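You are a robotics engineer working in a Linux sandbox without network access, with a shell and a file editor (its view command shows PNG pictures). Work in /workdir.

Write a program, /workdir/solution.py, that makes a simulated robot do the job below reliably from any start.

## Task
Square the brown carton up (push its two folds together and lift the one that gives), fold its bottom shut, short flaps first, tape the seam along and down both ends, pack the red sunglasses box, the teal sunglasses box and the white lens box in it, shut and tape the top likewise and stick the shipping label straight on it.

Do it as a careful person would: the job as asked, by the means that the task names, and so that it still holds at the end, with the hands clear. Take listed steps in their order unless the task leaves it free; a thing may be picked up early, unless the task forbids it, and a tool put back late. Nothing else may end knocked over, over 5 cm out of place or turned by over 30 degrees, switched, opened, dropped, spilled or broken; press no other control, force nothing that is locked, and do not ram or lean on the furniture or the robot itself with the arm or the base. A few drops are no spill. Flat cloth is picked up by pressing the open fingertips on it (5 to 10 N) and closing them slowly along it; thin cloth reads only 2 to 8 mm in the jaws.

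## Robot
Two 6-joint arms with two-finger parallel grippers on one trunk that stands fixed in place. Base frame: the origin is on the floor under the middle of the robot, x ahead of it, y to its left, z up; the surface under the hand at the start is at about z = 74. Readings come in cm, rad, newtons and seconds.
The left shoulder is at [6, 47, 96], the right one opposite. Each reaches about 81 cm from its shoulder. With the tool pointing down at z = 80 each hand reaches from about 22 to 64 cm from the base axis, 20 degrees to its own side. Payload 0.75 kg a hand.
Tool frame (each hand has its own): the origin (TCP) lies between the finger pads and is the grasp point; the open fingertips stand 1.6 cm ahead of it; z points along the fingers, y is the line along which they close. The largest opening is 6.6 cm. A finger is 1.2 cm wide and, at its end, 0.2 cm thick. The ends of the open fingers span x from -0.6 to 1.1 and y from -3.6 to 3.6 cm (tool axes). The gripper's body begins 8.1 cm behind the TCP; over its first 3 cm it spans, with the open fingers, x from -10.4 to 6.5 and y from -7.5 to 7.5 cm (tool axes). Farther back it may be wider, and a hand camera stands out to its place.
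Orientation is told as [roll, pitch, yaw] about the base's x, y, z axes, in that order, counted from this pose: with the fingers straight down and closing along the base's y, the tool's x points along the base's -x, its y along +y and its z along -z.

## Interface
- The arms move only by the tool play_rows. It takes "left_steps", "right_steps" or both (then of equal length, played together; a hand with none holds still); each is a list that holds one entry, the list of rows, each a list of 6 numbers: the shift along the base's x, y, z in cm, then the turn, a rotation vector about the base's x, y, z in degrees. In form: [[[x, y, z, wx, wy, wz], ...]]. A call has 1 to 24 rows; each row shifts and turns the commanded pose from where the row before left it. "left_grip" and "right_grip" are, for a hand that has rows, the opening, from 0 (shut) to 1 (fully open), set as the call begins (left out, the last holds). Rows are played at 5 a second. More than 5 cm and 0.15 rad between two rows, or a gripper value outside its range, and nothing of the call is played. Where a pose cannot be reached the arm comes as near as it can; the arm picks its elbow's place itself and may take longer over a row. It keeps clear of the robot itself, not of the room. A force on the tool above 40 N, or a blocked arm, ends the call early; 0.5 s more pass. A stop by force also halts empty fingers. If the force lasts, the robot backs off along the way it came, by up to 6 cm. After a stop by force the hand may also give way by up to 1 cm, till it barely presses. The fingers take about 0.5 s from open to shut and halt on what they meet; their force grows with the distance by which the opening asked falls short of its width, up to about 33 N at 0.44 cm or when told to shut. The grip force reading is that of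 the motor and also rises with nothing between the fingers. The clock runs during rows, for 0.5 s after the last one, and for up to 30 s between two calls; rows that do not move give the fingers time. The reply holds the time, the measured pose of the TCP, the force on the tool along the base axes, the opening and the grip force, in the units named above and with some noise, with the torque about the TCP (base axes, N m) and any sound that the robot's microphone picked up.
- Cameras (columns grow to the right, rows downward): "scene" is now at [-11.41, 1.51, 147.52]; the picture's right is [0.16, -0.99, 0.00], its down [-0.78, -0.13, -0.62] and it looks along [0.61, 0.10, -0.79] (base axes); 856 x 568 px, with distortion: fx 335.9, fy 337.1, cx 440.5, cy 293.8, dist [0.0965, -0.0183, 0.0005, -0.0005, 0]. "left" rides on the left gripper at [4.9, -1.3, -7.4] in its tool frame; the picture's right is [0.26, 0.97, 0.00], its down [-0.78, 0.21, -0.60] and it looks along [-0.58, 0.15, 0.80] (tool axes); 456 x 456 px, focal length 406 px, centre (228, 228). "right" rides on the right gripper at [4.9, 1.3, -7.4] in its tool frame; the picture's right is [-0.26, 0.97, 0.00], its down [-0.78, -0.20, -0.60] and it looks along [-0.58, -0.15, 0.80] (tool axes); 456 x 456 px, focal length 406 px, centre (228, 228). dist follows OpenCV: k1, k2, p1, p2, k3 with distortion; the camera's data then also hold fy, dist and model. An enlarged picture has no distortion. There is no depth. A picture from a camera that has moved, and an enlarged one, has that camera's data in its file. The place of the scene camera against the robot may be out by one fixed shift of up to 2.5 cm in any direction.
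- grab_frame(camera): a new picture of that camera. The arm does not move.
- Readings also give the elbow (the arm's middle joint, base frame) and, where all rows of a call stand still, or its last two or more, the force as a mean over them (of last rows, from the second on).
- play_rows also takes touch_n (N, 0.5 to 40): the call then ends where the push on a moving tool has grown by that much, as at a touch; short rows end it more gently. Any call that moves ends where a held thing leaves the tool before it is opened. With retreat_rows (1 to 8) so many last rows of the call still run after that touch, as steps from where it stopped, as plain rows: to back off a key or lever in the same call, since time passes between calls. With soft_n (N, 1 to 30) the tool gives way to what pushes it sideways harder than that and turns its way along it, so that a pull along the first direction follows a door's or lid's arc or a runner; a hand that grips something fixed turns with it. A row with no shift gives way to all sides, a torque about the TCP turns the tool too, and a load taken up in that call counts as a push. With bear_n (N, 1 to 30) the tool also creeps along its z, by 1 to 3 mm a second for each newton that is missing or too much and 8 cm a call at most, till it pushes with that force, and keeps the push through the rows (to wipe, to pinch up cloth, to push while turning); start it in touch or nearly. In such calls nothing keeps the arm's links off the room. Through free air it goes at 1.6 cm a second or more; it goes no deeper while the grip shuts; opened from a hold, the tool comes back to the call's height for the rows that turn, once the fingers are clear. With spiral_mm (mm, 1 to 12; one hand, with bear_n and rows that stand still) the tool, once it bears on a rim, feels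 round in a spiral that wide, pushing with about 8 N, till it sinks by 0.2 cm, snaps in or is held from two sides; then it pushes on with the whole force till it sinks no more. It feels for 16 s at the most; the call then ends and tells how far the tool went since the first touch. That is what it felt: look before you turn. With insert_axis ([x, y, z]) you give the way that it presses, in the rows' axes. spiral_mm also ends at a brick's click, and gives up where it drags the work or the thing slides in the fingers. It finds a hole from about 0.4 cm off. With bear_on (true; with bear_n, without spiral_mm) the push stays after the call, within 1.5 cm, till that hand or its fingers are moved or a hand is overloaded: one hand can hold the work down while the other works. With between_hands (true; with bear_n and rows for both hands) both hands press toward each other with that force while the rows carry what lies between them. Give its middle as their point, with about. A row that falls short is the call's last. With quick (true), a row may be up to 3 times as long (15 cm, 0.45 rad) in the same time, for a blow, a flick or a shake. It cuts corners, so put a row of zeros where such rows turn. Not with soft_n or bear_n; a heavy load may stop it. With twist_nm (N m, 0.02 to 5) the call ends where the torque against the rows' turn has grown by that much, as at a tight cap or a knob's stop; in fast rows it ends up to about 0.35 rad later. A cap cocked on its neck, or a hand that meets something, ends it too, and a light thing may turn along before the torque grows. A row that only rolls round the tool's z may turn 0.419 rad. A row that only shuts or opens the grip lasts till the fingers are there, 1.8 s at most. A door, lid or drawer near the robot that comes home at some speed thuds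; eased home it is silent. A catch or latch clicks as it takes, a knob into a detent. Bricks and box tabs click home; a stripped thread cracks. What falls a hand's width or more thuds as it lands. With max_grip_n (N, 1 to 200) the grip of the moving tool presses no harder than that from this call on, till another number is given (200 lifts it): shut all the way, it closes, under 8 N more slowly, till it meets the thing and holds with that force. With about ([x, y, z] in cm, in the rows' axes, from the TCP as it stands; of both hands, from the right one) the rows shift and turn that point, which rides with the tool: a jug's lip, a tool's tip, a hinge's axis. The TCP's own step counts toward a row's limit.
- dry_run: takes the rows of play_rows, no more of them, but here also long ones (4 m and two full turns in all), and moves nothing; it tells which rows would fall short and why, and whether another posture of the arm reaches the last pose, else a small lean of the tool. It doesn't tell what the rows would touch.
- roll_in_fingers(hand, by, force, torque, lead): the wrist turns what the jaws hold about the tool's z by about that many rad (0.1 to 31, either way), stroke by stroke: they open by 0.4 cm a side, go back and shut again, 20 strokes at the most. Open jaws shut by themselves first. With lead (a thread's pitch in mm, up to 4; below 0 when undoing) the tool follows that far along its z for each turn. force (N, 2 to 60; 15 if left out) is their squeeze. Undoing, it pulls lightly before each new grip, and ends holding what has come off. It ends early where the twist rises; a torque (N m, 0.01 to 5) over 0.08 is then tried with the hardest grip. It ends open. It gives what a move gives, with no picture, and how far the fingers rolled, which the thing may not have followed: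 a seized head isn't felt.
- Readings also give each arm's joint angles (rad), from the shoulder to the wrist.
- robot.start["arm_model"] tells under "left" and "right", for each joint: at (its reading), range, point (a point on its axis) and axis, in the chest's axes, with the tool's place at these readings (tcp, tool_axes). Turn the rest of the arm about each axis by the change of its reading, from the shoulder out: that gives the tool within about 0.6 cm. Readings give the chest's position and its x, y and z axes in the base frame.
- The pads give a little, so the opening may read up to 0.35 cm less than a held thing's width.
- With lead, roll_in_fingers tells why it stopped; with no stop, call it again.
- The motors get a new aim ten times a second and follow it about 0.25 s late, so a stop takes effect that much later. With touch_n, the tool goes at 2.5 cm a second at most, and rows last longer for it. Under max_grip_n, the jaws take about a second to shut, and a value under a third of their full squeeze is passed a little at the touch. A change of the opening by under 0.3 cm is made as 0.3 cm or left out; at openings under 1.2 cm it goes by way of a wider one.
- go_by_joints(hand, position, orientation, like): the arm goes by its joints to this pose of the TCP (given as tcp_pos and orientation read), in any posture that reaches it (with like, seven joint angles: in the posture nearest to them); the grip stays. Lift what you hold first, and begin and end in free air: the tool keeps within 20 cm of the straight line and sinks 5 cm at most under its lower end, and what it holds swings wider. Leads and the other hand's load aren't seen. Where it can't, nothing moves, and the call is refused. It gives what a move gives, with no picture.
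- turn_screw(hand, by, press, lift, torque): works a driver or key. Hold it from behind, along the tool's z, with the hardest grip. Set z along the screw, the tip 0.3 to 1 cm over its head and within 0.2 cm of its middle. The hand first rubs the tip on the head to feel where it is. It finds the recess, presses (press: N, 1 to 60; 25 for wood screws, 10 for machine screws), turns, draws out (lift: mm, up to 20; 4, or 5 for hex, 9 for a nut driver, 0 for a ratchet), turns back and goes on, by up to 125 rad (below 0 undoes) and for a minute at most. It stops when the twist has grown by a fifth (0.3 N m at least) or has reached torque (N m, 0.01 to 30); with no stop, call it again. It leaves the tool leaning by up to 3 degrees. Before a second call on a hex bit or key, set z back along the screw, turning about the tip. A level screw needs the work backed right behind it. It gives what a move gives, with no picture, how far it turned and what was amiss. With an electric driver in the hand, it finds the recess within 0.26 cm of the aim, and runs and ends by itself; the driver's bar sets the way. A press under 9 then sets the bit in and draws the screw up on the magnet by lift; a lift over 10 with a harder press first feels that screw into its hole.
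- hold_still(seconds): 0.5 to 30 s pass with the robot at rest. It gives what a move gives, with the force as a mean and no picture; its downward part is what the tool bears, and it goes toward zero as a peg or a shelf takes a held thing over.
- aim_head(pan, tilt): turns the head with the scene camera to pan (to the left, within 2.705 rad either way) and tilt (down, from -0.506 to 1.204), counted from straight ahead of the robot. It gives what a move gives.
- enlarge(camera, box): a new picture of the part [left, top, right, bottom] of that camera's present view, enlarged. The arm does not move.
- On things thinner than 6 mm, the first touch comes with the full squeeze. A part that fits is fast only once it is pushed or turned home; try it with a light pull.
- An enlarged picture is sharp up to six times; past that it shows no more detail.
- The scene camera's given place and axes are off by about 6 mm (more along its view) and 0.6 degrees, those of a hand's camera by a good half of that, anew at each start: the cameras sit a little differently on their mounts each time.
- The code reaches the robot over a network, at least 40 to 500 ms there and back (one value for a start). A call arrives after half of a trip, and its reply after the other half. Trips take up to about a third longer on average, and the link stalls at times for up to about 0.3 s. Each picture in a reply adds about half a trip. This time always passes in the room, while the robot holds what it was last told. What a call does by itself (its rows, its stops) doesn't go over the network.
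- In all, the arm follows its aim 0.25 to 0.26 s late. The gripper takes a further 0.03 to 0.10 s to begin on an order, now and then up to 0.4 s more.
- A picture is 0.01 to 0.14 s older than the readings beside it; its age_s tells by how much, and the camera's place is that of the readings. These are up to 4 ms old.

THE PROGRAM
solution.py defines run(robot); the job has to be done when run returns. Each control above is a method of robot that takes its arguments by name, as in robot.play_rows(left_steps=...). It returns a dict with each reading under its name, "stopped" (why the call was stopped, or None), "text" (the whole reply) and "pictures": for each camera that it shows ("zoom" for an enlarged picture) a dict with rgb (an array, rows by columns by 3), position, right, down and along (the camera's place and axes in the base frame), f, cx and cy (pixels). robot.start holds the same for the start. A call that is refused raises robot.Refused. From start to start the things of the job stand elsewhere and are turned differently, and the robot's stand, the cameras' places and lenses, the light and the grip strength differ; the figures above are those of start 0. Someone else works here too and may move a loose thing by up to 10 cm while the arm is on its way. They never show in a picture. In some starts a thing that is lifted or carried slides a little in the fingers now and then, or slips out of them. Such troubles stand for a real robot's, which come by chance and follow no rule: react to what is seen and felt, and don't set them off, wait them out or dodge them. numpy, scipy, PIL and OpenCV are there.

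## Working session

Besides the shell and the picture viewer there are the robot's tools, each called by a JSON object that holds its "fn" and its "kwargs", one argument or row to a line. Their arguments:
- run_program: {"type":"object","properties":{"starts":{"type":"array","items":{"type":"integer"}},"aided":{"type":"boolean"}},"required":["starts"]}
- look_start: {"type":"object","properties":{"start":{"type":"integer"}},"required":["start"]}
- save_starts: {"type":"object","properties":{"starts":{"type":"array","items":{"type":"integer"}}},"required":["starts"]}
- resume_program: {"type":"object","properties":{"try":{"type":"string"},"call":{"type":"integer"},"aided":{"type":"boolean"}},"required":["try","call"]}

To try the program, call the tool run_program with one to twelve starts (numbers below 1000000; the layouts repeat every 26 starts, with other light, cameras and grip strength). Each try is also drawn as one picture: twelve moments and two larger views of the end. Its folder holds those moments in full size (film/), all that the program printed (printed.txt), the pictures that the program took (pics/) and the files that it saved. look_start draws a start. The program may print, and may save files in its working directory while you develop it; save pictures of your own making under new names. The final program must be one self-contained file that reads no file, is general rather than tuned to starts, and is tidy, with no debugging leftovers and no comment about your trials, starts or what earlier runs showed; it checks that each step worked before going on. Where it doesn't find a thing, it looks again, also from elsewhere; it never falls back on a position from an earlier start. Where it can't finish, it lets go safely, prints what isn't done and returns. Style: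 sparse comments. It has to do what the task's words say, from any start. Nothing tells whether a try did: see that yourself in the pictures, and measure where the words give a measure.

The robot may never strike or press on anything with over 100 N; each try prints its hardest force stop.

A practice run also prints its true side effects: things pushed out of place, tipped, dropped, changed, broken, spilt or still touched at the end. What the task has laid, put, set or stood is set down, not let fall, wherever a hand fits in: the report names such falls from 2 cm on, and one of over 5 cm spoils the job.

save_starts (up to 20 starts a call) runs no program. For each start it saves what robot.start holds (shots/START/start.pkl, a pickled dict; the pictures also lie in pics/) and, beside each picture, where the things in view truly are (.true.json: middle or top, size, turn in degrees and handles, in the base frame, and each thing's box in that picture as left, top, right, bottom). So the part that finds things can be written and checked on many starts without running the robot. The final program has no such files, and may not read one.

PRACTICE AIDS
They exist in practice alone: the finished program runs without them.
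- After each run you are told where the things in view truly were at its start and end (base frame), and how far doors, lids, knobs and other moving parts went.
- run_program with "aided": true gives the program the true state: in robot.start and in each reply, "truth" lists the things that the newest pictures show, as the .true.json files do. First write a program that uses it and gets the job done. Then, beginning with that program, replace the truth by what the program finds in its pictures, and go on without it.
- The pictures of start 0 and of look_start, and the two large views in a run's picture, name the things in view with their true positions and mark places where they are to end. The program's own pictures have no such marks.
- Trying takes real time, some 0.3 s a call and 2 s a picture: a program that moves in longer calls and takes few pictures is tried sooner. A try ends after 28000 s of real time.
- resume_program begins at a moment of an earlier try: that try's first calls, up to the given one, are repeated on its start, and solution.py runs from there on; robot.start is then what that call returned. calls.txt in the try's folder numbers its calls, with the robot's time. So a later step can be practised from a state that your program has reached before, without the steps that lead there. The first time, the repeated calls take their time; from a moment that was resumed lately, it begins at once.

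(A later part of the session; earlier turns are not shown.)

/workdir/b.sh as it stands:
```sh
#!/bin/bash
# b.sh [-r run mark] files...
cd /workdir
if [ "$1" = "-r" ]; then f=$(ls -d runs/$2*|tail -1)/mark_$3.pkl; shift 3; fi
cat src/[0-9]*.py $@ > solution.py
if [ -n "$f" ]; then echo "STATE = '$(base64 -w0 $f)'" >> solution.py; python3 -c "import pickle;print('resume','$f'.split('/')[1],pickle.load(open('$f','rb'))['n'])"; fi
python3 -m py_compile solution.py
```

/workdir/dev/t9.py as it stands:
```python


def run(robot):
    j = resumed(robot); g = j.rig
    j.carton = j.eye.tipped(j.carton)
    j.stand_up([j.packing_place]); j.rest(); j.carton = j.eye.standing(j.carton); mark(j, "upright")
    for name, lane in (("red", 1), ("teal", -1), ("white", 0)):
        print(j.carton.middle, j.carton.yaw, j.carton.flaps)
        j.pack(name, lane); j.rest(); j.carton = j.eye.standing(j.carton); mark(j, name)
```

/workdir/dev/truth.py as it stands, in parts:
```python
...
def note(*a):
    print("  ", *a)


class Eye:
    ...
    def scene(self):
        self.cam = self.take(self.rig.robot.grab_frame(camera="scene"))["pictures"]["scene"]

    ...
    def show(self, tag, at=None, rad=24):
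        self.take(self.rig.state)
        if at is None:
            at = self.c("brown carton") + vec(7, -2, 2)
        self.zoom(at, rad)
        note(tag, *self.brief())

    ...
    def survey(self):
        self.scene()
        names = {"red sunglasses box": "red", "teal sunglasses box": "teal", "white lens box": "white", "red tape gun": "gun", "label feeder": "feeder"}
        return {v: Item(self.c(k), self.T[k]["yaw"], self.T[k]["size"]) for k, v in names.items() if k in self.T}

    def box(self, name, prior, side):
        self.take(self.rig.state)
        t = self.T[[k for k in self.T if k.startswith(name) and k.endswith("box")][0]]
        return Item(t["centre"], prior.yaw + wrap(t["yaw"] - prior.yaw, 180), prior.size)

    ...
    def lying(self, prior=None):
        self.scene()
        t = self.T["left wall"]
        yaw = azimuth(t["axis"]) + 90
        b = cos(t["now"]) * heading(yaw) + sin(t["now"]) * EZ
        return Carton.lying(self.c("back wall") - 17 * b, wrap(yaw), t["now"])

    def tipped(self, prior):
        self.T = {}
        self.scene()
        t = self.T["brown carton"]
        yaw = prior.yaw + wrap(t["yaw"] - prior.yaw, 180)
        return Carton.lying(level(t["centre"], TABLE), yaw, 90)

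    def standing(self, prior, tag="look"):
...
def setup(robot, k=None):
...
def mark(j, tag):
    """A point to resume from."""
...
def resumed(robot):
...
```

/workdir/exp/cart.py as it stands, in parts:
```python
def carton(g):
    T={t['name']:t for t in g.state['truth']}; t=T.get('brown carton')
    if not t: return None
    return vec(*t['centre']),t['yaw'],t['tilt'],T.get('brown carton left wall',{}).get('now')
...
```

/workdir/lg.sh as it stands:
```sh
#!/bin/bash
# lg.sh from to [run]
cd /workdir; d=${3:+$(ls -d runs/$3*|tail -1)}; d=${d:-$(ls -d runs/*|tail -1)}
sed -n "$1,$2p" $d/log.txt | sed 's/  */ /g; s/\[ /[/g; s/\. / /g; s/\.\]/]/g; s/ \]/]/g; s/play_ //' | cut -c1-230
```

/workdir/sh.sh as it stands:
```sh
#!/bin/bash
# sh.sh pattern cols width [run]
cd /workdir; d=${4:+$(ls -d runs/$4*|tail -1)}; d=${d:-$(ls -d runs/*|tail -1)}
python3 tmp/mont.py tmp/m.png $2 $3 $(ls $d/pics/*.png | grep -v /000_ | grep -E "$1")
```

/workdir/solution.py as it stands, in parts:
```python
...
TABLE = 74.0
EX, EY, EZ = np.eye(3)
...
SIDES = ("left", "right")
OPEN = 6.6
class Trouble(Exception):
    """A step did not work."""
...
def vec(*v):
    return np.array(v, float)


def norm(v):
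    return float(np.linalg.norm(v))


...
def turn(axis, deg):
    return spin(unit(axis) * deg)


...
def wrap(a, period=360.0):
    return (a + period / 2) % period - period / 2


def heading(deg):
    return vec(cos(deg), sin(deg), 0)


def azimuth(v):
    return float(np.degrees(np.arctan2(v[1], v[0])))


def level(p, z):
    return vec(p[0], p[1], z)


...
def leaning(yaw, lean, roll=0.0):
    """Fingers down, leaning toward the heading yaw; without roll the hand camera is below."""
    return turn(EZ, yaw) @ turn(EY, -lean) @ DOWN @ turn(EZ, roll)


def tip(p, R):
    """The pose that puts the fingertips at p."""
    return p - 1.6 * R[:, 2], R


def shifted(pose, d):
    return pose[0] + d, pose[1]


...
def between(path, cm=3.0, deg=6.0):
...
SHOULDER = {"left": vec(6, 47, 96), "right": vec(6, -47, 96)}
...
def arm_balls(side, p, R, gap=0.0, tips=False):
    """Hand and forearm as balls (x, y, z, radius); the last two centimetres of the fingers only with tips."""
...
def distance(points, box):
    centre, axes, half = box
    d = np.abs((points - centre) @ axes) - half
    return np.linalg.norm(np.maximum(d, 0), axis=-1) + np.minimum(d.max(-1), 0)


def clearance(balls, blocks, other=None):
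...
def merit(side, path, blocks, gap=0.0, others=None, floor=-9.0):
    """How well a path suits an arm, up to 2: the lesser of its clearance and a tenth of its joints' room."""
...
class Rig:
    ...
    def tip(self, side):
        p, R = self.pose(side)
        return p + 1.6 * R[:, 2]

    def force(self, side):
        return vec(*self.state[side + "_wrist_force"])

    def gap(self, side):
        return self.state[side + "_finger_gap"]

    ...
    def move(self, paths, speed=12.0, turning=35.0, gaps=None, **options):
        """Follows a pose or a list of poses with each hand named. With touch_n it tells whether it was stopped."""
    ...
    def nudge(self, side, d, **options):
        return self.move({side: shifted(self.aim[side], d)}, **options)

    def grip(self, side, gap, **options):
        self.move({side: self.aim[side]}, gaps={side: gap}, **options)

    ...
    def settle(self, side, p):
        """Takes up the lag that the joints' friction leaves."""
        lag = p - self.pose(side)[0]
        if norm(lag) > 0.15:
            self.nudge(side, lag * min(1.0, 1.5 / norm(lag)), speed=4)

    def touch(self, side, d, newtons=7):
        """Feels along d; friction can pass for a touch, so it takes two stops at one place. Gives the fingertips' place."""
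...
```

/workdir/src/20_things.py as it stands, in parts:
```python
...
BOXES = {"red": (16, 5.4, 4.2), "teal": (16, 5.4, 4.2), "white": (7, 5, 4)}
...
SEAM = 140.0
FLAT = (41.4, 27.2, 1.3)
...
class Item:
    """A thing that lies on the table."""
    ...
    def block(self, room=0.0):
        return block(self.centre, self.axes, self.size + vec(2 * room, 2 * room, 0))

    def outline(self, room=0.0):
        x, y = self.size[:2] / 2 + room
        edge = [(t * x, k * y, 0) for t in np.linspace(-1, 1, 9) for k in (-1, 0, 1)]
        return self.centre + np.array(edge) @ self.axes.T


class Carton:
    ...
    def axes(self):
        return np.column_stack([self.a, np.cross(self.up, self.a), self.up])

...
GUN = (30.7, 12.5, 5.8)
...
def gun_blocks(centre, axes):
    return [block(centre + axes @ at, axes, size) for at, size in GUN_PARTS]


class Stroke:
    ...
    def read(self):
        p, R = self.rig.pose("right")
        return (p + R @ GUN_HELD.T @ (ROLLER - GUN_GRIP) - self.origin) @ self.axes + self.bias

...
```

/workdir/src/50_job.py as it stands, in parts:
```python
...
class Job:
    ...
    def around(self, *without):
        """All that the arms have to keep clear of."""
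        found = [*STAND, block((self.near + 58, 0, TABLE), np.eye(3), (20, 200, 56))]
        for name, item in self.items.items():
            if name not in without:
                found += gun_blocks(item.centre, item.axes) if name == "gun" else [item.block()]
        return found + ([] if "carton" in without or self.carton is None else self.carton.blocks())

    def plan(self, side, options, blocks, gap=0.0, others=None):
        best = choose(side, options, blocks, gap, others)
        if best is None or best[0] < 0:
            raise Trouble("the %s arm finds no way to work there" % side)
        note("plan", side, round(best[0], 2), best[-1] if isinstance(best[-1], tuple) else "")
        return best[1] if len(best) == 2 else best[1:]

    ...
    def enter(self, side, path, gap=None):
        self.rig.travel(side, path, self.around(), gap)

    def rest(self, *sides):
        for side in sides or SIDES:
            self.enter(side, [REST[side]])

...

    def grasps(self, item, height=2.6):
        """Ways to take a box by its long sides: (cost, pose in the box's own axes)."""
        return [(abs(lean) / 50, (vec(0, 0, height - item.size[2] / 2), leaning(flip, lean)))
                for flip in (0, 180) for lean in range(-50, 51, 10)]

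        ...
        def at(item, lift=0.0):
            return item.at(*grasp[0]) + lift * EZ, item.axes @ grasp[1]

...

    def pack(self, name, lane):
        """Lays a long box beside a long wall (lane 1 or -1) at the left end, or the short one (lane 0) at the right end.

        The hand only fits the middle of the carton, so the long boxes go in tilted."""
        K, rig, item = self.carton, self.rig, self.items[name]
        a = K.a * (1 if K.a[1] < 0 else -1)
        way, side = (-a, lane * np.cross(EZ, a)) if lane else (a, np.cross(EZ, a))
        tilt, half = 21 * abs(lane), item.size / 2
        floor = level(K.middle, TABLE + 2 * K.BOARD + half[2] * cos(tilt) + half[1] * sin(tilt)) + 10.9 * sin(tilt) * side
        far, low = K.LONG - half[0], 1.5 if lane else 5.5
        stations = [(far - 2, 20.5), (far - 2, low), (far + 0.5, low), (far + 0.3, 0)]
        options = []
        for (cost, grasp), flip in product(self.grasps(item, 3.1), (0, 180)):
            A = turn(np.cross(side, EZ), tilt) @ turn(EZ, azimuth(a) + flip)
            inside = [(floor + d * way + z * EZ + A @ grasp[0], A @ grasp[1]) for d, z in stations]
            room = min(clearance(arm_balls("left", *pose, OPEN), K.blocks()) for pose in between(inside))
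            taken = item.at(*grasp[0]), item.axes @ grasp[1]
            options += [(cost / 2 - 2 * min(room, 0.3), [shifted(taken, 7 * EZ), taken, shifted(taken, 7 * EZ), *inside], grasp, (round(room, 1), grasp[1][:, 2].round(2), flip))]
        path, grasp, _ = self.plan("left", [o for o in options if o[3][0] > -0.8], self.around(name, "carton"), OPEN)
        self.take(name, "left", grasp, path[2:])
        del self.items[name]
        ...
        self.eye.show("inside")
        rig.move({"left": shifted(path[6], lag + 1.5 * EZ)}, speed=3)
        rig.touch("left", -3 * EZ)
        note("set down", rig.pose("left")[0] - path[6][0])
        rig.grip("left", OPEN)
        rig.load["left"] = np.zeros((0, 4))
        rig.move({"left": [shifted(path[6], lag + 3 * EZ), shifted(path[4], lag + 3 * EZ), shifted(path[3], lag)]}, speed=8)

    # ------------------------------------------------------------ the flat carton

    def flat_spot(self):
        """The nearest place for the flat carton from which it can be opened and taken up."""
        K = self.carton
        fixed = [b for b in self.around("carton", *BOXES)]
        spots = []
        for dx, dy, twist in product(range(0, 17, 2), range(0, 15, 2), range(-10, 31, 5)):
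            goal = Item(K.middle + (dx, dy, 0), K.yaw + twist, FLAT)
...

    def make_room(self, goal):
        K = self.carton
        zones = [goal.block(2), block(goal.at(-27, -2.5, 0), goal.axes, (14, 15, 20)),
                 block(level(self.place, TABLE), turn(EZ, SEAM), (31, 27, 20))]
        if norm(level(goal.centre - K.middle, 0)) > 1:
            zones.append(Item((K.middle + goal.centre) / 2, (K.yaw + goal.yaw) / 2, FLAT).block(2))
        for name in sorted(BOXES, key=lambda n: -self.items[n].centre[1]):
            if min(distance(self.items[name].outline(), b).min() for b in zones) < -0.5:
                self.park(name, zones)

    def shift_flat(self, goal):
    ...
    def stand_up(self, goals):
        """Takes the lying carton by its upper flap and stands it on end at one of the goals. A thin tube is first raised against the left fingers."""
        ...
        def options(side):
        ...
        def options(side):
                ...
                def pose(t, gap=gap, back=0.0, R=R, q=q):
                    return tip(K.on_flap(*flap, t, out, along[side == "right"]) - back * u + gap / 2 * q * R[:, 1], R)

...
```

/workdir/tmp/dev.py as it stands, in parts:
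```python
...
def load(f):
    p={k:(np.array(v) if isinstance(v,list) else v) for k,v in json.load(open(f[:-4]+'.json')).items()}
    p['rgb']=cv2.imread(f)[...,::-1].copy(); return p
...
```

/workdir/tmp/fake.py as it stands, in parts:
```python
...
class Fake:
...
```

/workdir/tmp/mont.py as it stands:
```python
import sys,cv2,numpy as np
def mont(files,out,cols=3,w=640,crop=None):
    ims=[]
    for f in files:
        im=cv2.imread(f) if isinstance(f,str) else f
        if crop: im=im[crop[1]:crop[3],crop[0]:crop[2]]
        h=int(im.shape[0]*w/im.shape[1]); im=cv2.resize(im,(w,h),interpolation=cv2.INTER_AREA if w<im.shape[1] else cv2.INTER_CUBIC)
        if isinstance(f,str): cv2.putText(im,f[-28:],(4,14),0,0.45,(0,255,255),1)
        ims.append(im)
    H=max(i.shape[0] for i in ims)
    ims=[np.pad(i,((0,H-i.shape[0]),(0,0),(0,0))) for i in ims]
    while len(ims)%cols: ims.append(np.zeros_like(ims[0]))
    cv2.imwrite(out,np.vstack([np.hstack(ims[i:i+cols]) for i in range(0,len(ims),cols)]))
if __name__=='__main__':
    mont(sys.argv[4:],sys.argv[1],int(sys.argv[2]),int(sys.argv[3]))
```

```bash
cd /workdir && python3 - <<'EOF'
s=open('src/50_job.py').read()
i=s.index('    def grasps(self'); k=s.index('    def pack(self')
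s=s[:i]+'''    def take(self, name, side, grasp):
        """Takes a box and lifts it."""
        rig = self.rig
        self.enter(side, [self.items[name].held(grasp, lift) for lift in (7, 0)], OPEN)
        for _ in range(4):
            item = self.items[name] = self.eye.box(name, self.items[name], side)
            rig.move({side: item.held(grasp, 4)}, speed=6)
            rig.settle(side, item.held(grasp, 4)[0])
            rig.touch(side, (item.held(grasp)[0] - rig.pose(side)[0])[2] * EZ, 9)
            off = rig.pose(side)[0] - item.held(grasp)[0]
            note("take", name, item.axes.T @ off, rig.force(side))
            if off[2] < 1.1:
                rig.grip(side, 0, max_grip_n=10)
                rig.grip(side, 0)
                note("gap", rig.gap(side))
                if abs(rig.gap(side) - item.size[1]) < 0.6:
                    rig.nudge(side, 8 * EZ, speed=10)
                    rig.load[side] = self.items.pop(name).balls(grasp)
                    return
                rig.grip(side, OPEN)
            rig.move({side: item.held(grasp, 7)}, speed=6)
        raise Trouble("the %s box can't be taken" % name)

    def set_down(self, side, pose):
        """Lowers what the hand holds until it is borne, and lets go."""
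        rig = self.rig
        rig.move({side: shifted(pose, 1.8 * EZ)}, speed=5)
        rig.touch(side, (pose[0][2] - 1.5 - rig.pose(side)[0][2]) * EZ)
        note("set down", rig.pose(side)[0] - pose[0])
        rig.grip(side, OPEN)
        rig.load[side] = np.zeros((0, 4))

    def park(self, name, zones):
        """Moves a box out of the zones, to where the left hand can take it from above."""
        item, blocks, rig = self.items[name], self.around(name), self.rig
        holds = []
        for side, (cost, grasp) in product(SIDES, item.grasps(skew=True)):
            m = merit(side, [item.held(grasp, 7), item.held(grasp)], blocks, OPEN, floor=0)
            holds += [(cost - min(m, 1.2) + 0.5 * (side == "right"), side, grasp)] * int(m > 0)
        holds.sort(key=lambda h: h[0])
        others = [b for n, i in self.items.items() if n != name for b in i.blocks()]
        spots = []
        for x, y, yaw in product(np.arange(self.near + 2, 60, 1.5), np.arange(self.edge - 2.5, 0, -1.5), range(0, 180, 15)):
            spot = Item((x, y), yaw, item.size)
            rim, far = spot.outline(), norm(spot.centre[:2] - SHOULDER["left"][:2])
            if far < 57 and rim[:, 0].min() > max(self.near, 21.5) and rim[:, 1].max() < self.edge and min(distance(rim, b).min() for b in zones) > 0:
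                room = min(distance(rim, b).min() for b in others)
                spots += [(max(0, far - 50) / 6 - min(room, 3.5) - rim[:, 1].min() / 8 + rim[:, 0].max() / 30, spot)] * int(room > 1.6)
        best = None
        for cost, spot in sorted(spots, key=lambda s: s[0])[::3]:
            for (more, side, grasp), half in product(holds[:10] + holds[10::6], (0, 180)):
                goal = Item(spot.centre, spot.yaw + half, item.size)
                total = cost + more + abs(wrap(goal.yaw - item.yaw)) / 300
                if (best is None or total < best[0]) and merit(side, [goal.held(grasp, 7), goal.held(grasp)], blocks, OPEN, floor=0.5) > 0.5:
                    best = total, side, grasp, goal
        if best is None:
            raise Trouble("no room for the %s box" % name)
        _, side, grasp, goal = best
        note("park", name, side, grasp[1][:, 2] @ item.axes.T @ item.axes, goal.centre, goal.yaw)
        self.take(name, side, grasp)
        self.enter(side, [goal.held(grasp, 7), goal.held(grasp)])
        self.set_down(side, goal.held(grasp))
        rig.nudge(side, 8 * EZ)
        self.items[name] = goal
        self.rest(side)

'''+s[k:]
s=s.replace('''                found += gun_blocks(item.centre, item.axes) if name == "gun" else [item.block()]''','''                found += item.blocks()''')
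a=s.index('        for (cost, grasp), flip in product(self.grasps(item, 3.1)'); b=s.index('    # ------------------------------------------------------------ the flat carton')
s=s[:a]+'''        for (cost, grasp), flip in product(item.grasps(), (0, 180)):
            A = turn(np.cross(side, EZ), tilt) @ turn(EZ, azimuth(a) + flip)
            inside = [(floor + d * way + z * EZ + A @ grasp[0], A @ grasp[1]) for d, z in stations]
            room = min(clearance(arm_balls("left", *pose, OPEN), K.blocks()) for pose in between(inside))
            if room > -0.8 and merit("left", [item.held(grasp, 7), item.held(grasp)], self.around(name), OPEN, floor=0.3) > 0.3:
                options.append((cost / 2 - 2 * min(room, 0.3), inside, grasp, (round(room, 1), grasp[1][:, 2].round(2), flip)))
        path, grasp, _ = self.plan("left", options, self.around(name, "carton"), OPEN)
        self.take(name, "left", grasp)
        self.enter("left", path)
        rig.settle("left", path[0][0])
        path = [shifted(pose, level(rig.aim["left"][0] - path[0][0], 0)) for pose in path]
        self.eye.show("over carton")
        rig.move({"left": path[1:3]}, speed=5)
        self.eye.show("inside")
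        self.set_down("left", path[3])
        rig.move({"left": [shifted(path[3], 3 * EZ), shifted(path[1], 3 * EZ), path[0]]}, speed=8)

'''+s[b:]
s=s.replace('''    def make_room(self, goal):
        K = self.carton
        zones = [goal.block(2), block(goal.at(-27, -2.5, 0), goal.axes, (14, 15, 20)),
                 block(level(self.place, TABLE), turn(EZ, SEAM), (31, 27, 20))]
        if norm(level(goal.centre - K.middle, 0)) > 1:
            zones.append(Item((K.middle + goal.centre) / 2, (K.yaw + goal.yaw) / 2, FLAT).block(2))
        for name in sorted(BOXES, key=lambda n: -self.items[n].centre[1]):
            if min(distance(self.items[name].outline(), b).min() for b in zones) < -0.5:
                self.park(name, zones)
''','''    def work_zones(self):
        P = self.packing_place
        return [block(level(self.place, TABLE), turn(EZ, SEAM), (31, 27, 20)), block(level(P.middle, TABLE), P.axes, (28.5, 21.5, 20))]

    def make_room(self, goal):
        K = self.carton
        zones = [goal.block(2), block(goal.at(-27, -2.5, 0), goal.axes, (14, 15, 20)), *self.work_zones()]
        if norm(level(goal.centre - K.middle, 0)) > 1:
            zones.append(Item((K.middle + goal.centre) / 2, (K.yaw + goal.yaw) / 2, FLAT).block(2))
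        for name in sorted(BOXES, key=lambda n: -self.items[n].centre[1]):
            item = self.items[name]
            if min(distance(item.outline(), b).min() for b in zones) < -0.5 or norm(item.centre[:2] - SHOULDER["left"][:2]) > 57:
                self.park(name, zones)
''')
open('src/50_job.py','w').write(s)

s=open('src/20_things.py').read()
s=s.replace('''    def outline(self''','''    def blocks(self):
        return gun_blocks(self.centre, self.axes) if self.size[0] == GUN[0] else [self.block()]

    def grasps(self, skew=False):
        """Ways to take a box by its long sides: (cost, pose in its own axes). Skew ones reach farther, but hold it less exactly."""
        skews = list(product((0, -10, 10, -20, 20), (0, -12, 12))) if skew else [(0, 0)]
        return [(abs(lean) / 50 + abs(aside) / 12 + abs(twist) / 15, tip(-0.2 * EZ, turn(EZ, twist) @ turn(EX, aside) @ leaning(flip, lean)))
                for flip in (0, 180) for lean in range(-50, 51, 10) for aside, twist in skews]

    def held(self, grasp, lift=0.0):
        return self.at(*grasp[0]) + lift * EZ, self.axes @ grasp[1]

    def balls(self, grasp):
        """The box as balls in the axes of the hand that holds it."""
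        along = np.linspace(-1, 1, 5)[:, None] * EX * (self.size[0] / 2 - 2.4)
        return np.c_[(along - grasp[0]) @ grasp[1], np.full(5, 3.0)]

    def outline(self''')
open('src/20_things.py','w').write(s)
EOF
cat tmp/off1.py; cat > tmp/off6.py <<'EOF'
import sys,time; sys.path[:0]=['/workdir','/workdir/tmp']
import solution as S
from solution import *
from fake import Fake
for k in map(int,sys.argv[1:]):
    f=Fake(S,k); j=setup(f,k)
    T=j.eye.T
    if "feeder" not in j.items:
        t=T["shipping label"]; j.items["feeder"]=Item(vec(*t["centre"])+2.6*heading(t["yaw"]+90),t["yaw"],(11,10,7.4))
    try: j.carton=j.eye.lying()
    except KeyError as e: print("no carton",e); continue
    def take(name,side,grasp): j.items.pop(name)
    j.take=take; j.enter=lambda *a:None; j.set_down=lambda *a:None; j.rig.nudge=lambda *a:None
    t=time.time()
    try:
        goal=j.flat_spot(); print("  flat",j.carton.middle,round(j.carton.yaw),"->",goal.centre,round(goal.yaw)); j.make_room(goal)
    except Trouble as e: print("  !!",e)
    print("  t",round(time.time()-t,1))
EOF
./b.sh dev/truth.py dev/t9.py; python3 tmp/off6.py 0 1 2 3 4 5 6 7 8 9 10 11 12; python3 -c "
import json,glob
print([t for t in json.load(open(glob.glob('shots/1/pics/*scene.true.json')[0])) if 'feeder' in t['name']])"
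```

```text
import sys,time; sys.path[:0]=['/workdir','/workdir/tmp']
import solution as S, numpy as np
from fake import Fake
S.Eye.show=lambda *a,**k:None; S.Eye.angles=lambda s:''
S.note=lambda *a: print('  ',*a) if a[0] in('plan','park') else None
GUN={0:(46,-41,12),1:(45,-58,12),3:(45,-55,0),5:(51,-48,18),6:(52,-47,15),7:(46,-45,27),9:(49,-55,8),11:(48,-58,12),12:(52,-64,-2)}
FEED={2:(62,17,-90),8:(62,15,-90),11:(63,17,-90),12:(60,11,-90)}
S.Rig.gap=lambda s,side: s.state[side+'_finger_gap'] or getattr(s,'w',0)
for k in map(int,sys.argv[1:]):
    t=time.time(); print('== start',k); j=S.setup(Fake(S,k),k)
    if 'gun' not in j.items: j.items['gun']=S.Item(GUN[k][:2],GUN[k][2],S.GUN)
    if 'feeder' not in j.items: j.items['feeder']=S.Item(FEED[k][:2],FEED[k][2],(12,11.8,7.5))
    def box(name,prior,side): j.rig.w=prior.size[1]; return prior
    j.eye.box=box
    try:
        j.rest(); K=j.carton=j.eye.lying(); goal=j.flat_spot(); print(K.middle,round(K.yaw),'->',goal.centre,round(goal.yaw))
        j.make_room(goal); j.rig.w=0; j.rest('left')
        if S.norm(S.level(goal.centre-K.middle,0))>1:
            j.shift_flat(goal); K=j.carton=S.Carton.lying(goal.at(-8.5,0,0),goal.yaw,2)
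        j.open_up(.42); j.carton=S.Carton.lying(K.foot,K.yaw,23)
        j.stand_up(); j.rest()
    except S.Trouble as e: print('TROUBLE',e)
    print('time',round(time.time()-t,1),'calls',j.rig.robot.n)
layout 0 ['red', 'teal', 'white', 'feeder']
  flat [43.62 -9.94 74.66] -74 -> [47.62 -9.94 74.65] -74
   park red left [ 0.  0. -1.] [33.5 47.  76.1] 180
  t 2.4
layout 1 ['red', 'teal', 'white', 'feeder']
  flat [ 36.88 -20.47  74.66] -76 -> [ 46.88 -20.47  74.65] -76
   park red left [ 0.  0. -1.] [32.  34.  76.1] 0
   park white left [-0.5   0.3  -0.81] [47. 34. 76.] 180
  t 3.0
layout 2 ['red', 'teal', 'white', 'gun']
  flat [ 50.02 -27.56  74.66] -101 -> [ 50.02 -25.56  74.65] -96
   park red left [ 0.  0. -1.] [52.  30.  76.1] 0
   park white left [-0.5   0.   -0.87] [26.5 30.  76. ] 90
  t 3.4
layout 3 ['red', 'teal', 'white', 'feeder']
  flat [ 35.14 -28.16  74.66] -96 -> [ 49.14 -26.16  74.65] -96
   park teal left [ 0.  0. -1.] [30.  32.5 76.1] 0
   park red left [ 0.17  0.   -0.98] [49.5 32.5 76.1] 0
   park white right [ 0.77 -0.   -0.64] [25.5 20.5 76. ] 90
  t 5.2
layout 4 ['red', 'teal', 'white', 'gun', 'feeder']
  flat [ 40.4  -31.71  74.66] -90 -> [ 48.4  -27.71  74.65] -90
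  !! no room for the red box
  t 1.6
layout 5 ['red', 'teal', 'white', 'feeder']
  flat [ 49.9  -14.51  74.66] -90 -> [ 49.9  -14.51  74.65] -90
   park red left [ 0.  0. -1.] [38.5 41.  76.1] 180
   park white left [-0.43  0.39 -0.81] [53.5 41.  76. ] 180
  t 3.0
layout 6 ['red', 'teal', 'white', 'feeder']
  flat [ 33.09 -15.83  74.66] -94 -> [ 49.09 -15.83  74.65] -89
   park red left [ 0.  0. -1.] [47.  39.  76.1] 0
   park white left [-0.34  0.   -0.94] [29.  22.5 76. ] 180
  t 3.6
layout 7 ['red', 'teal', 'white', 'feeder']
  flat [ 41.82 -17.02  74.66] -114 -> [ 49.82 -17.02  74.65] -94
   park red left [ 0.  0. -1.] [34.  40.  76.1] 0
   park white left [-0.17  0.17 -0.97] [55. 40. 76.] 165
  t 3.5
layout 8 ['red', 'teal', 'white', 'gun']
  flat [ 35.94 -26.41  74.66] -81 -> [ 47.94 -26.41  74.65] -81
   park red left [ 0.  0. -1.] [30.5 24.  76.1] 180
   park teal left [ 0.  0. -1.] [50.  24.  76.1] 0
   park white left [-0.5   0.   -0.87] [41. 15. 76.] 180
  t 4.3
layout 9 ['red', 'teal', 'white', 'feeder']
  flat [ 32.68 -21.91  74.66] -91 -> [ 48.68 -21.91  74.65] -91
   park red left [ 0.  0. -1.] [53.  35.  76.1] 180
   park white left [ 0.   -0.34 -0.94] [26. 35. 76.] 0
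  t 3.6
layout 10 ['red', 'teal', 'white', 'gun', 'feeder']
  flat [ 45.17 -24.47  74.66] -64 -> [ 45.17 -24.47  74.65] -64
   park red left [ 0.  0. -1.] [58.5 30.5 76.1] 0
   park white right [ 0.77 -0.   -0.64] [28.5 18.5 76. ] 105
  t 3.0
layout 11 ['red', 'teal', 'white']
  flat [ 51.05 -24.75  74.66] -96 -> [ 51.05 -24.75  74.65] -96
   park white left [ 0.5   0.   -0.87] [30. 32. 76.] 0
   park red left [ 0.  0. -1.] [51.  32.  76.1] 0
  t 3.3
layout 12 ['red', 'teal', 'white']
  flat [ 44.72 -34.89  74.66] -78 -> [ 46.72 -30.89  74.65] -73
   park teal left [ 0.  0. -1.] [30.5 25.  76.1] 0
   park red left [ 0.57 -0.39 -0.72] [50.  22.  76.1] 330
  t 2.8Traceback (most recent call last):
  File "<string>", line 3, in <module>
    print([t for t in json.load(open(glob.glob('shots/1/pics/*scene.true.json')[0])) if 'feeder' in t['name']])
                                                                                                    ~^^^^^^^^
TypeError: string indices must be integers, not 'str'
```

```bash
cd /workdir && cat > dev/t9.py <<'EOF'


def run(robot):
    j = resumed(robot); g = j.rig
    j.carton = j.eye.tipped(j.carton)
    j.stand_up([j.packing_place]); j.rest(); j.carton = j.eye.standing(j.carton); mark(j, "upright")
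    j.park("white", j.work_zones()); mark(j, "parked")
    for name, lane in (("red", 1), ("teal", -1), ("white", 0)):
        print(j.carton.middle, j.carton.yaw, j.carton.flaps)
        j.pack(name, lane); j.rest(); j.carton = j.eye.standing(j.carton); mark(j, name)
EOF
./b.sh -r 065 tipped dev/truth.py dev/t9.py
```

```text
resume 065_start1 326
```

{"fn": "resume_program", "kwargs": {
  "try": "065_start1",
  "call": 326,
  "aided": true
}}

```text
start 1: the program crashed; ended at 730 s after 26 calls; force stops 0; side effects: none; picture: runs/066_start1/film.png
truly, at the start (base frame, cm): brown carton middle [34.7, -12.3, 74.2], turned -76.0 degrees; red sunglasses box middle [41.1, 8.3, 76.1], turned 13.0 degrees; brown carton inside top [30.4, -13.4, 82.8], turned -76.0 degrees; teal sunglasses box middle [43.6, 19.9, 76.1], turned 9.0 degrees; white lens box middle [59.5, 5.6, 76.0], turned -164.0 degrees; shipping label middle [58.3, 22.5, 81.5], turned -93.0 degrees; brown carton left wall middle [33.9, -8.9, 74.9], turned to 2.0 degrees (shut 90.0, open 0.0); brown carton left bottom flap middle [25.2, -11.1, 74.9], turned to 0.0 degrees (shut 90.0, open 0.0); brown carton front bottom flap middle [25.6, -14.6, 74.2], turned to 0.0 degrees (shut 90.0, open 0.0); brown carton left top flap middle [42.6, -6.7, 74.9], turned to 0.0 degrees (shut 90.0, open 0.0); brown carton back wall middle [39.0, -28.7, 75.2], turned to 178.0 degrees (shut 90.0, open 0.0); brown carton back bottom flap middle [29.9, -31.1, 75.2], turned to 0.0 degrees (shut 90.0, open 0.0); brown carton front top flap middle [43.8, -10.0, 74.2], turned to 0.0 degrees (shut 90.0, open 0.0); brown carton back top flap middle [48.1, -26.4, 75.2], turned to 0.0 degrees (shut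 90.0, open 0.0); label feeder middle [60.9, 22.4, 77.7], turned -93.0 degrees
truly, at the end (base frame, cm): brown carton middle [41.1, 3.3, 79.2], turned -58.0 degrees; red sunglasses box middle [34.4, 28.0, 76.1], turned 16.0 degrees; teal sunglasses box middle [43.6, 19.9, 76.1], turned 9.0 degrees; white lens box middle [58.9, 6.1, 76.0], turned -162.0 degrees; shipping label middle [58.3, 22.5, 81.5], turned -93.0 degrees; label feeder middle [60.9, 22.4, 77.7], turned -93.0 degrees; brown carton front top flap middle [41.1, 3.3, 88.6], turned to 0.2 degrees (shut 90.0, open 0.0); brown carton front bottom flap middle [37.5, 1.0, 74.2], turned to 90.1 degrees (shut 90.0, open 0.0); brown carton right wall middle [40.3, -11.7, 79.2], turned to 88.9 degrees (shut 90.0, open 0.0); brown carton right bottom flap middle [38.0, -8.1, 74.6], turned to 89.9 degrees (shut 90.0, open 0.0); brown carton right top flap middle [40.3, -11.7, 88.2], turned to 1.2 degrees (shut 90.0, open 0.0); brown carton left bottom flap middle [29.7, 5.3, 74.6], turned to 89.9 degrees (shut 90.0, open 0.0); brown carton left wall middle [27.3, 8.9, 79.2], turned to 88.9 degrees (shut 90.0, open 0.0); brown carton left top flap middle [27.3, 8.9, 88.2], turned to -0.1 degrees (shut 90.0, open 0.0); brown carton back wall middle [26.6, -6.2, 79.2], turned to 91.1 degrees (shut 90.0, open 0.0); brown carton back top flap middle [26.6, -6.1, 88.6], turned to 1.2 degrees (shut 90.0, open 0.0)
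truly, parts that move: brown carton left wall turns from 90 (shut) to 0 (open) degrees: 2 at the start, 2 to 89 on the way, 88.9 at the end; brown carton left bottom flap turns from 90 (shut) to 0 (open) degrees: 0 at the start, 0 to 90 on the way, 89.9 at the end; brown carton front bottom flap turns from 90 (shut) to 0 (open) degrees: 0 at the start, 0 to 90.1 on the way, 90.1 at the end; brown carton left top flap turns from 90 (shut) to 0 (open) degrees: 0 at the start, -0.9 to 2.2 on the way, -0.1 at the end; brown carton back wall turns from 90 (shut) to 0 (open) degrees: 178 at the start, 91.1 to 178 on the way, 91.1 at the end; brown carton back bottom flap turns from 90 (shut) to 0 (open) degrees: 0 at the start, 0 to 90.3 on the way, 90.2 at the end; brown carton front top flap turns from 90 (shut) to 0 (open) degrees: 0 at the start, -5.8 to 1.2 on the way, 0.2 at the end; brown carton back top flap turns from 90 (shut) to 0 (open) degrees: 0 at the start, 0 to 1.2 on the way, 1.2 at the end
   plan right 0.93 (12, 45, 1, 3, array([33.5 , -1.21, 79.46]), -59.99999999999999)
   before pinch {'frontB': 90, 'leftwall': 89} [46.2, -6.2, 91.5] -40.0 180
   pinch 0.3 ({'frontB': 90, 'frontT': -6, 'leftwall': 89}, [46.4, -6.0, 91.6], -40.0, 179)
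   hanging {'frontB': 90, 'frontT': -2, 'leftB': 90, 'leftwall': 89, 'rightB': 90} [41.5, 3.5, 89.4] -57.0 93
   standing {'frontB': 90, 'leftB': 90, 'leftwall': 89, 'rightB': 90} [41.1, 3.3, 79.2] -58.0 90
   look {} [41.1, 3.3, 79.2] -58.0 90
MARK upright 345
   park white left [-0.5   0.15 -0.85] [48.5 34.  76. ] 270
   take white [ 0.1  -0.25 -0.46] [-4.8  4.1  1.4]
   gap 5.08
Traceback (most recent call last):
  File "solution.py", line 1392, in run
    j.park("white", j.work_zones()); mark(j, "parked")
    ~~~~~~^^^^^^^^^^^^^^^^^^^^^^^^^
  File "solution.py", line 677, in park
    self.take(name, side, grasp)
    ~~~~~~~~~^^^^^^^^^^^^^^^^^^^
  File "solution.py", line 634, in take
    rig.nudge(side, 8 * EZ, speed=10)
    ~~~~~~~~~^^^^^^^^^^^^^^^^^^^^^^^^
  File "solution.py", line 288, in nudge
    return self.move({side: shifted(self.aim[side], d)}, **options)
           ~~~~~~~~~^^^^^^^^^^^^^^^^^^^^^^^^^^^^^^^^^^^^^^^^^^^^^^^
  File "solution.py", line 280, in move
    raise Trouble(self.state["stopped"] or "a pose is out of reach")
<run_path>.Trouble: stopped in row 4 (left hand): the held thing left the tool; the commanded pose is now the measured one
```

```bash
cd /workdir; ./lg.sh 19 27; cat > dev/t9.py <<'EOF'


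def again(j, f, *a):
    for _ in range(3):
        try:
            return f(*a)
        except Trouble as e:
            print("TROUBLE", e)
            j.rig.load["left"] = np.zeros((0, 4)); j.rig.grip("left", OPEN); j.rig.nudge("left", 5 * EZ); j.rest(); j.items.update(j.eye.survey())


def run(robot):
    j = resumed(robot); g = j.rig
    again(j, j.park, "white", j.work_zones()); mark(j, "parked")
    for name, lane in (("red", 1), ("teal", -1), ("white", 0)):
        print(j.carton.middle, j.carton.yaw, j.carton.flaps)
        again(j, j.pack, name, lane); j.rest(); j.carton = j.eye.standing(j.carton); mark(j, name)
EOF
./b.sh -r 066 upright dev/truth.py dev/t9.py
```

```text
19 enlar {'camera': 'scene'} 
MARK upright
20 L d[31.7 -46.4 -23.8] tip[59.2 5.9 81.7] F[-5 5 0] g6.6 
21 L d[0 0 -3] tip[59.4 5.7 79.1] F[1 -2 1] g6.6 
22 L d[0 -0.1 0.7] tip[59.4 5.8 79.2] F[-6 5 0] g6.6 
23 {'touch_n': 9} L d[0 0 -4] tip[59.3 5.8 75.3] F[-5 4 1] g6.6 
24 {'left_grip': 0.0, 'max_grip_n': 10} L d[0 0 0] tip[59.4 5.7 75.2] F[-3 4 2] g5.1 
25 {'left_grip': 0.0} L d[0 0 0] tip[59.4 5.7 75.2] F[-4 4 4] g5.1 
26 L d[0 0 8] tip[58.9 6.1 80.3] F[2 -2 -2] g3.9 STOP stopped in row 4 (left hand): the held thing left the tool; the commanded pose is now the measured one 
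resume 066_start1 345
```

{"fn": "resume_program", "kwargs": {
  "try": "066_start1",
  "call": 345,
  "aided": true
}}

```text
start 1: the program ran to its end; ended at 893 s after 88 calls; force stops 0; side effects: none; picture: runs/067_start1/film.png
truly, at the start (base frame, cm): brown carton middle [34.7, -12.3, 74.2], turned -76.0 degrees; red sunglasses box middle [41.1, 8.3, 76.1], turned 13.0 degrees; brown carton inside top [30.4, -13.4, 82.8], turned -76.0 degrees; teal sunglasses box middle [43.6, 19.9, 76.1], turned 9.0 degrees; white lens box middle [59.5, 5.6, 76.0], turned -164.0 degrees; shipping label middle [58.3, 22.5, 81.5], turned -93.0 degrees; brown carton left wall middle [33.9, -8.9, 74.9], turned to 2.0 degrees (shut 90.0, open 0.0); brown carton left bottom flap middle [25.2, -11.1, 74.9], turned to 0.0 degrees (shut 90.0, open 0.0); brown carton front bottom flap middle [25.6, -14.6, 74.2], turned to 0.0 degrees (shut 90.0, open 0.0); brown carton left top flap middle [42.6, -6.7, 74.9], turned to 0.0 degrees (shut 90.0, open 0.0); brown carton back wall middle [39.0, -28.7, 75.2], turned to 178.0 degrees (shut 90.0, open 0.0); brown carton back bottom flap middle [29.9, -31.1, 75.2], turned to 0.0 degrees (shut 90.0, open 0.0); brown carton front top flap middle [43.8, -10.0, 74.2], turned to 0.0 degrees (shut 90.0, open 0.0); brown carton back top flap middle [48.1, -26.4, 75.2], turned to 0.0 degrees (shut 90.0, open 0.0); label feeder middle [60.9, 22.4, 77.7], turned -93.0 degrees
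truly, at the end (base frame, cm): brown carton middle [40.4, 4.6, 79.2], turned -59.0 degrees; red sunglasses box middle [35.1, 5.1, 76.8], turned -59.0 degrees; teal sunglasses box middle [27.9, -1.0, 76.8], turned -58.0 degrees; white lens box middle [39.7, -5.6, 77.2], turned -62.0 degrees; shipping label middle [58.3, 22.5, 81.5], turned -93.0 degrees; red tape gun middle [46.1, -54.6, 76.9], turned 8.0 degrees; brown carton left top flap middle [26.7, 10.4, 88.2], turned to -0.1 degrees (shut 90.0, open 0.0)
truly, parts that move: brown carton left wall turns from 90 (shut) to 0 (open) degrees: 2 at the start, 2 to 88.9 on the way, 88.9 at the end; brown carton left bottom flap turns from 90 (shut) to 0 (open) degrees: 0 at the start, 0 to 89.9 on the way, 89.8 at the end; brown carton front bottom flap turns from 90 (shut) to 0 (open) degrees: 0 at the start, 0 to 90.1 on the way, 90 at the end; brown carton left top flap turns from 90 (shut) to 0 (open) degrees: 0 at the start, -0.1 to 0 on the way, -0.1 at the end; brown carton back wall turns from 90 (shut) to 0 (open) degrees: 178 at the start, 91.1 to 178 on the way, 91.1 at the end; brown carton back bottom flap turns from 90 (shut) to 0 (open) degrees: 0 at the start, 0 to 0 on the way, 0 at the end; brown carton front top flap turns from 90 (shut) to 0 (open) degrees: 0 at the start, -5.8 to 1.2 on the way, 0.2 at the end; brown carton back top flap turns from 90 (shut) to 0 (open) degrees: 0 at the start, -1.3 to 1.2 on the way, -1.3 at the end
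   park white left [-0.5   0.15 -0.85] [48.5 34.  76. ] 270
   take white [-0.04  0.02 -0.02] [0.1 1.  1.4]
   gap 5.08
   set down [-0.04  0.06 -0.42]
MARK parked 360
[33.81 -1.26 79.46] -58.00000000000001 {('short', -1): 0.0, ('short', 1): 0.0, ('long', -1): 0.0, ('long', 1): 0.0}
   plan left 1.87 (np.float64(0.5), array([ 0.,  0., -1.]), 0)
   take red [-0.09 -0.08 -0.75] [ 0.1 -0.2  1.8]
   gap 5.32
   over carton {'frontB': 90, 'leftB': 90, 'leftwall': 89, 'rightB': 90} [41.1, 3.3, 79.2] -58.0 90
   inside {'frontB': 90, 'leftB': 90, 'leftwall': 89, 'rightB': 90} [40.4, 4.6, 79.2] -57.0 90
   set down [ 0.19  0.32 -0.9 ]
   look {} [40.4, 4.6, 79.2] -57.0 90
MARK red 384
[33.19 -0.08 79.46] -57.00000000000001 {('short', -1): 0.0, ('short', 1): 0.0, ('long', -1): 0.0, ('long', 1): 0.0}
   plan left 2.0 (np.float64(0.5), array([ 0.,  0., -1.]), 0)
   take teal [-0.   -0.13 -0.59] [ 1.3 -0.3  1.7]
   gap 5.32
   over carton {'frontB': 90, 'leftB': 90, 'leftwall': 89, 'rightB': 90} [40.4, 4.6, 79.2] -57.0 90
   inside {'frontB': 90, 'leftB': 90, 'leftwall': 89, 'rightB': 90} [39.8, 5.1, 79.2] -59.0 90
   set down [ 0.4  -1.14 -1.05]
   look {} [40.0, 5.2, 79.2] -59.0 90
MARK teal 411
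[32.63  0.77 79.46] -59.00000000000001 {('short', -1): -0.1, ('short', 1): 0.0, ('long', -1): 0.0, ('long', 1): 0.0}
   plan left 0.91 (np.float64(0.6), array([ 0.64,  0.  , -0.77]), 0)
   take white [ 0.34 -0.26 -0.82] [-3.  -0.2  1.6]
   gap 4.89
   over carton {'frontB': 90, 'leftB': 90, 'leftwall': 89, 'rightB': 90} [40.0, 5.2, 79.2] -59.0 90
   inside {'frontB': 90, 'leftB': 90, 'leftwall': 89, 'rightB': 90} [40.0, 5.1, 79.2] -59.0 90
   set down [ 0.8  -2.04  1.4 ]
   look {} [40.4, 4.6, 79.2] -59.0 90
MARK white 433
```

```bash
cd /workdir && ./sh.sh 'zoom' 3 520; ./lg.sh 64 88
```

```text
62 L d[1.3 -1.9 21.5] tip[28.9 -2.4 96.2] F[0 -0 -1] g6.6 
63 L d[-1.8 52.5 8.5] tip[28.3 50.5 107.2] F[3 0 1] g6.6 
64 R d[0 0 0] tip[27.2 -52 107.7] F[0 -0 1] g3.0 
65 grab_ {'camera': 'scene'} 
66 enlar {'camera': 'scene'} 
MARK teal
67 L d[21.5 -17 -24] tip[48.7 32.6 83.7] F[-3 0 0] g6.6 
68 L d[-0.3 0.3 -3] tip[48.8 32.6 81] F[-0 -0 1] g6.6 
69 L d[-0.4 1.2 -0.8] tip[48.4 33.8 80.3] F[-0 -0 1] g6.6 
70 {'touch_n': 9} L d[0 0 -5] tip[47.9 33.9 75.1] F[-3 -0 2] g6.6 
71 {'left_grip': 0.0, 'max_grip_n': 10} L d[0 0 0] tip[48.1 33.9 75] F[-3 -1 4] g4.9 
72 {'left_grip': 0.0} L d[0 0 0] tip[48.1 33.9 75] F[-3 0 4] g4.9 
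73 L d[0 0 8] tip[47.9 33.9 81.5] F[2 -0 -3] g4.9 
74 L d[-2 -24 13.3] tip[46.3 10.7 93.5] F[2 -1 -2] g4.9 
75 L d[-10.3 -16.5 1.7] tip[36.7 -6.3 97.8] F[0 -0 2] g4.9 
76 L d[-0.5 1.2 -0.6] tip[36 -5.2 95] F[3 -4 0] g4.9 
77 enlar {'camera': 'scene'} 
78 L d[1.3 -2.1 -14.4] tip[37.1 -6.9 82.5] F[-3 4 1] g4.9 
79 enlar {'camera': 'scene'} 
80 L d[-0.1 0.2 -3.7] tip[37.3 -7.1 79.7] F[-1 2 4] g4.9 
81 {'touch_n': 7} L d[0 0 -5.2] tip[37.4 -7.4 78] F[-0 1 4] g4.9 STOP stopped in row 8 (left hand): the force on the tool changed by as much as was asked; the commanded pose now lies on the row's line, as far along as the tool got
82 {'touch_n': 7} L d[0 0 -3.5] tip[37.5 -7.7 78] F[-2 2 4] g4.9 STOP stopped in row 7 (left hand): the force on the tool changed by as much as was asked; the commanded pose now lies on the row's line, as far along as the tool got
83 {'left_grip': 1.0} L d[0 0 0] tip[37.5 -7.6 78] F[-0 0 -0] g6.6 
84 L d[-1.2 2 19.1] tip[36.4 -5.9 95.3] F[-1 -0 -3] g6.6 
85 L d[-7.9 54.7 9.8] tip[28.4 49.5 107.6] F[2 -0 2] g6.6 
```

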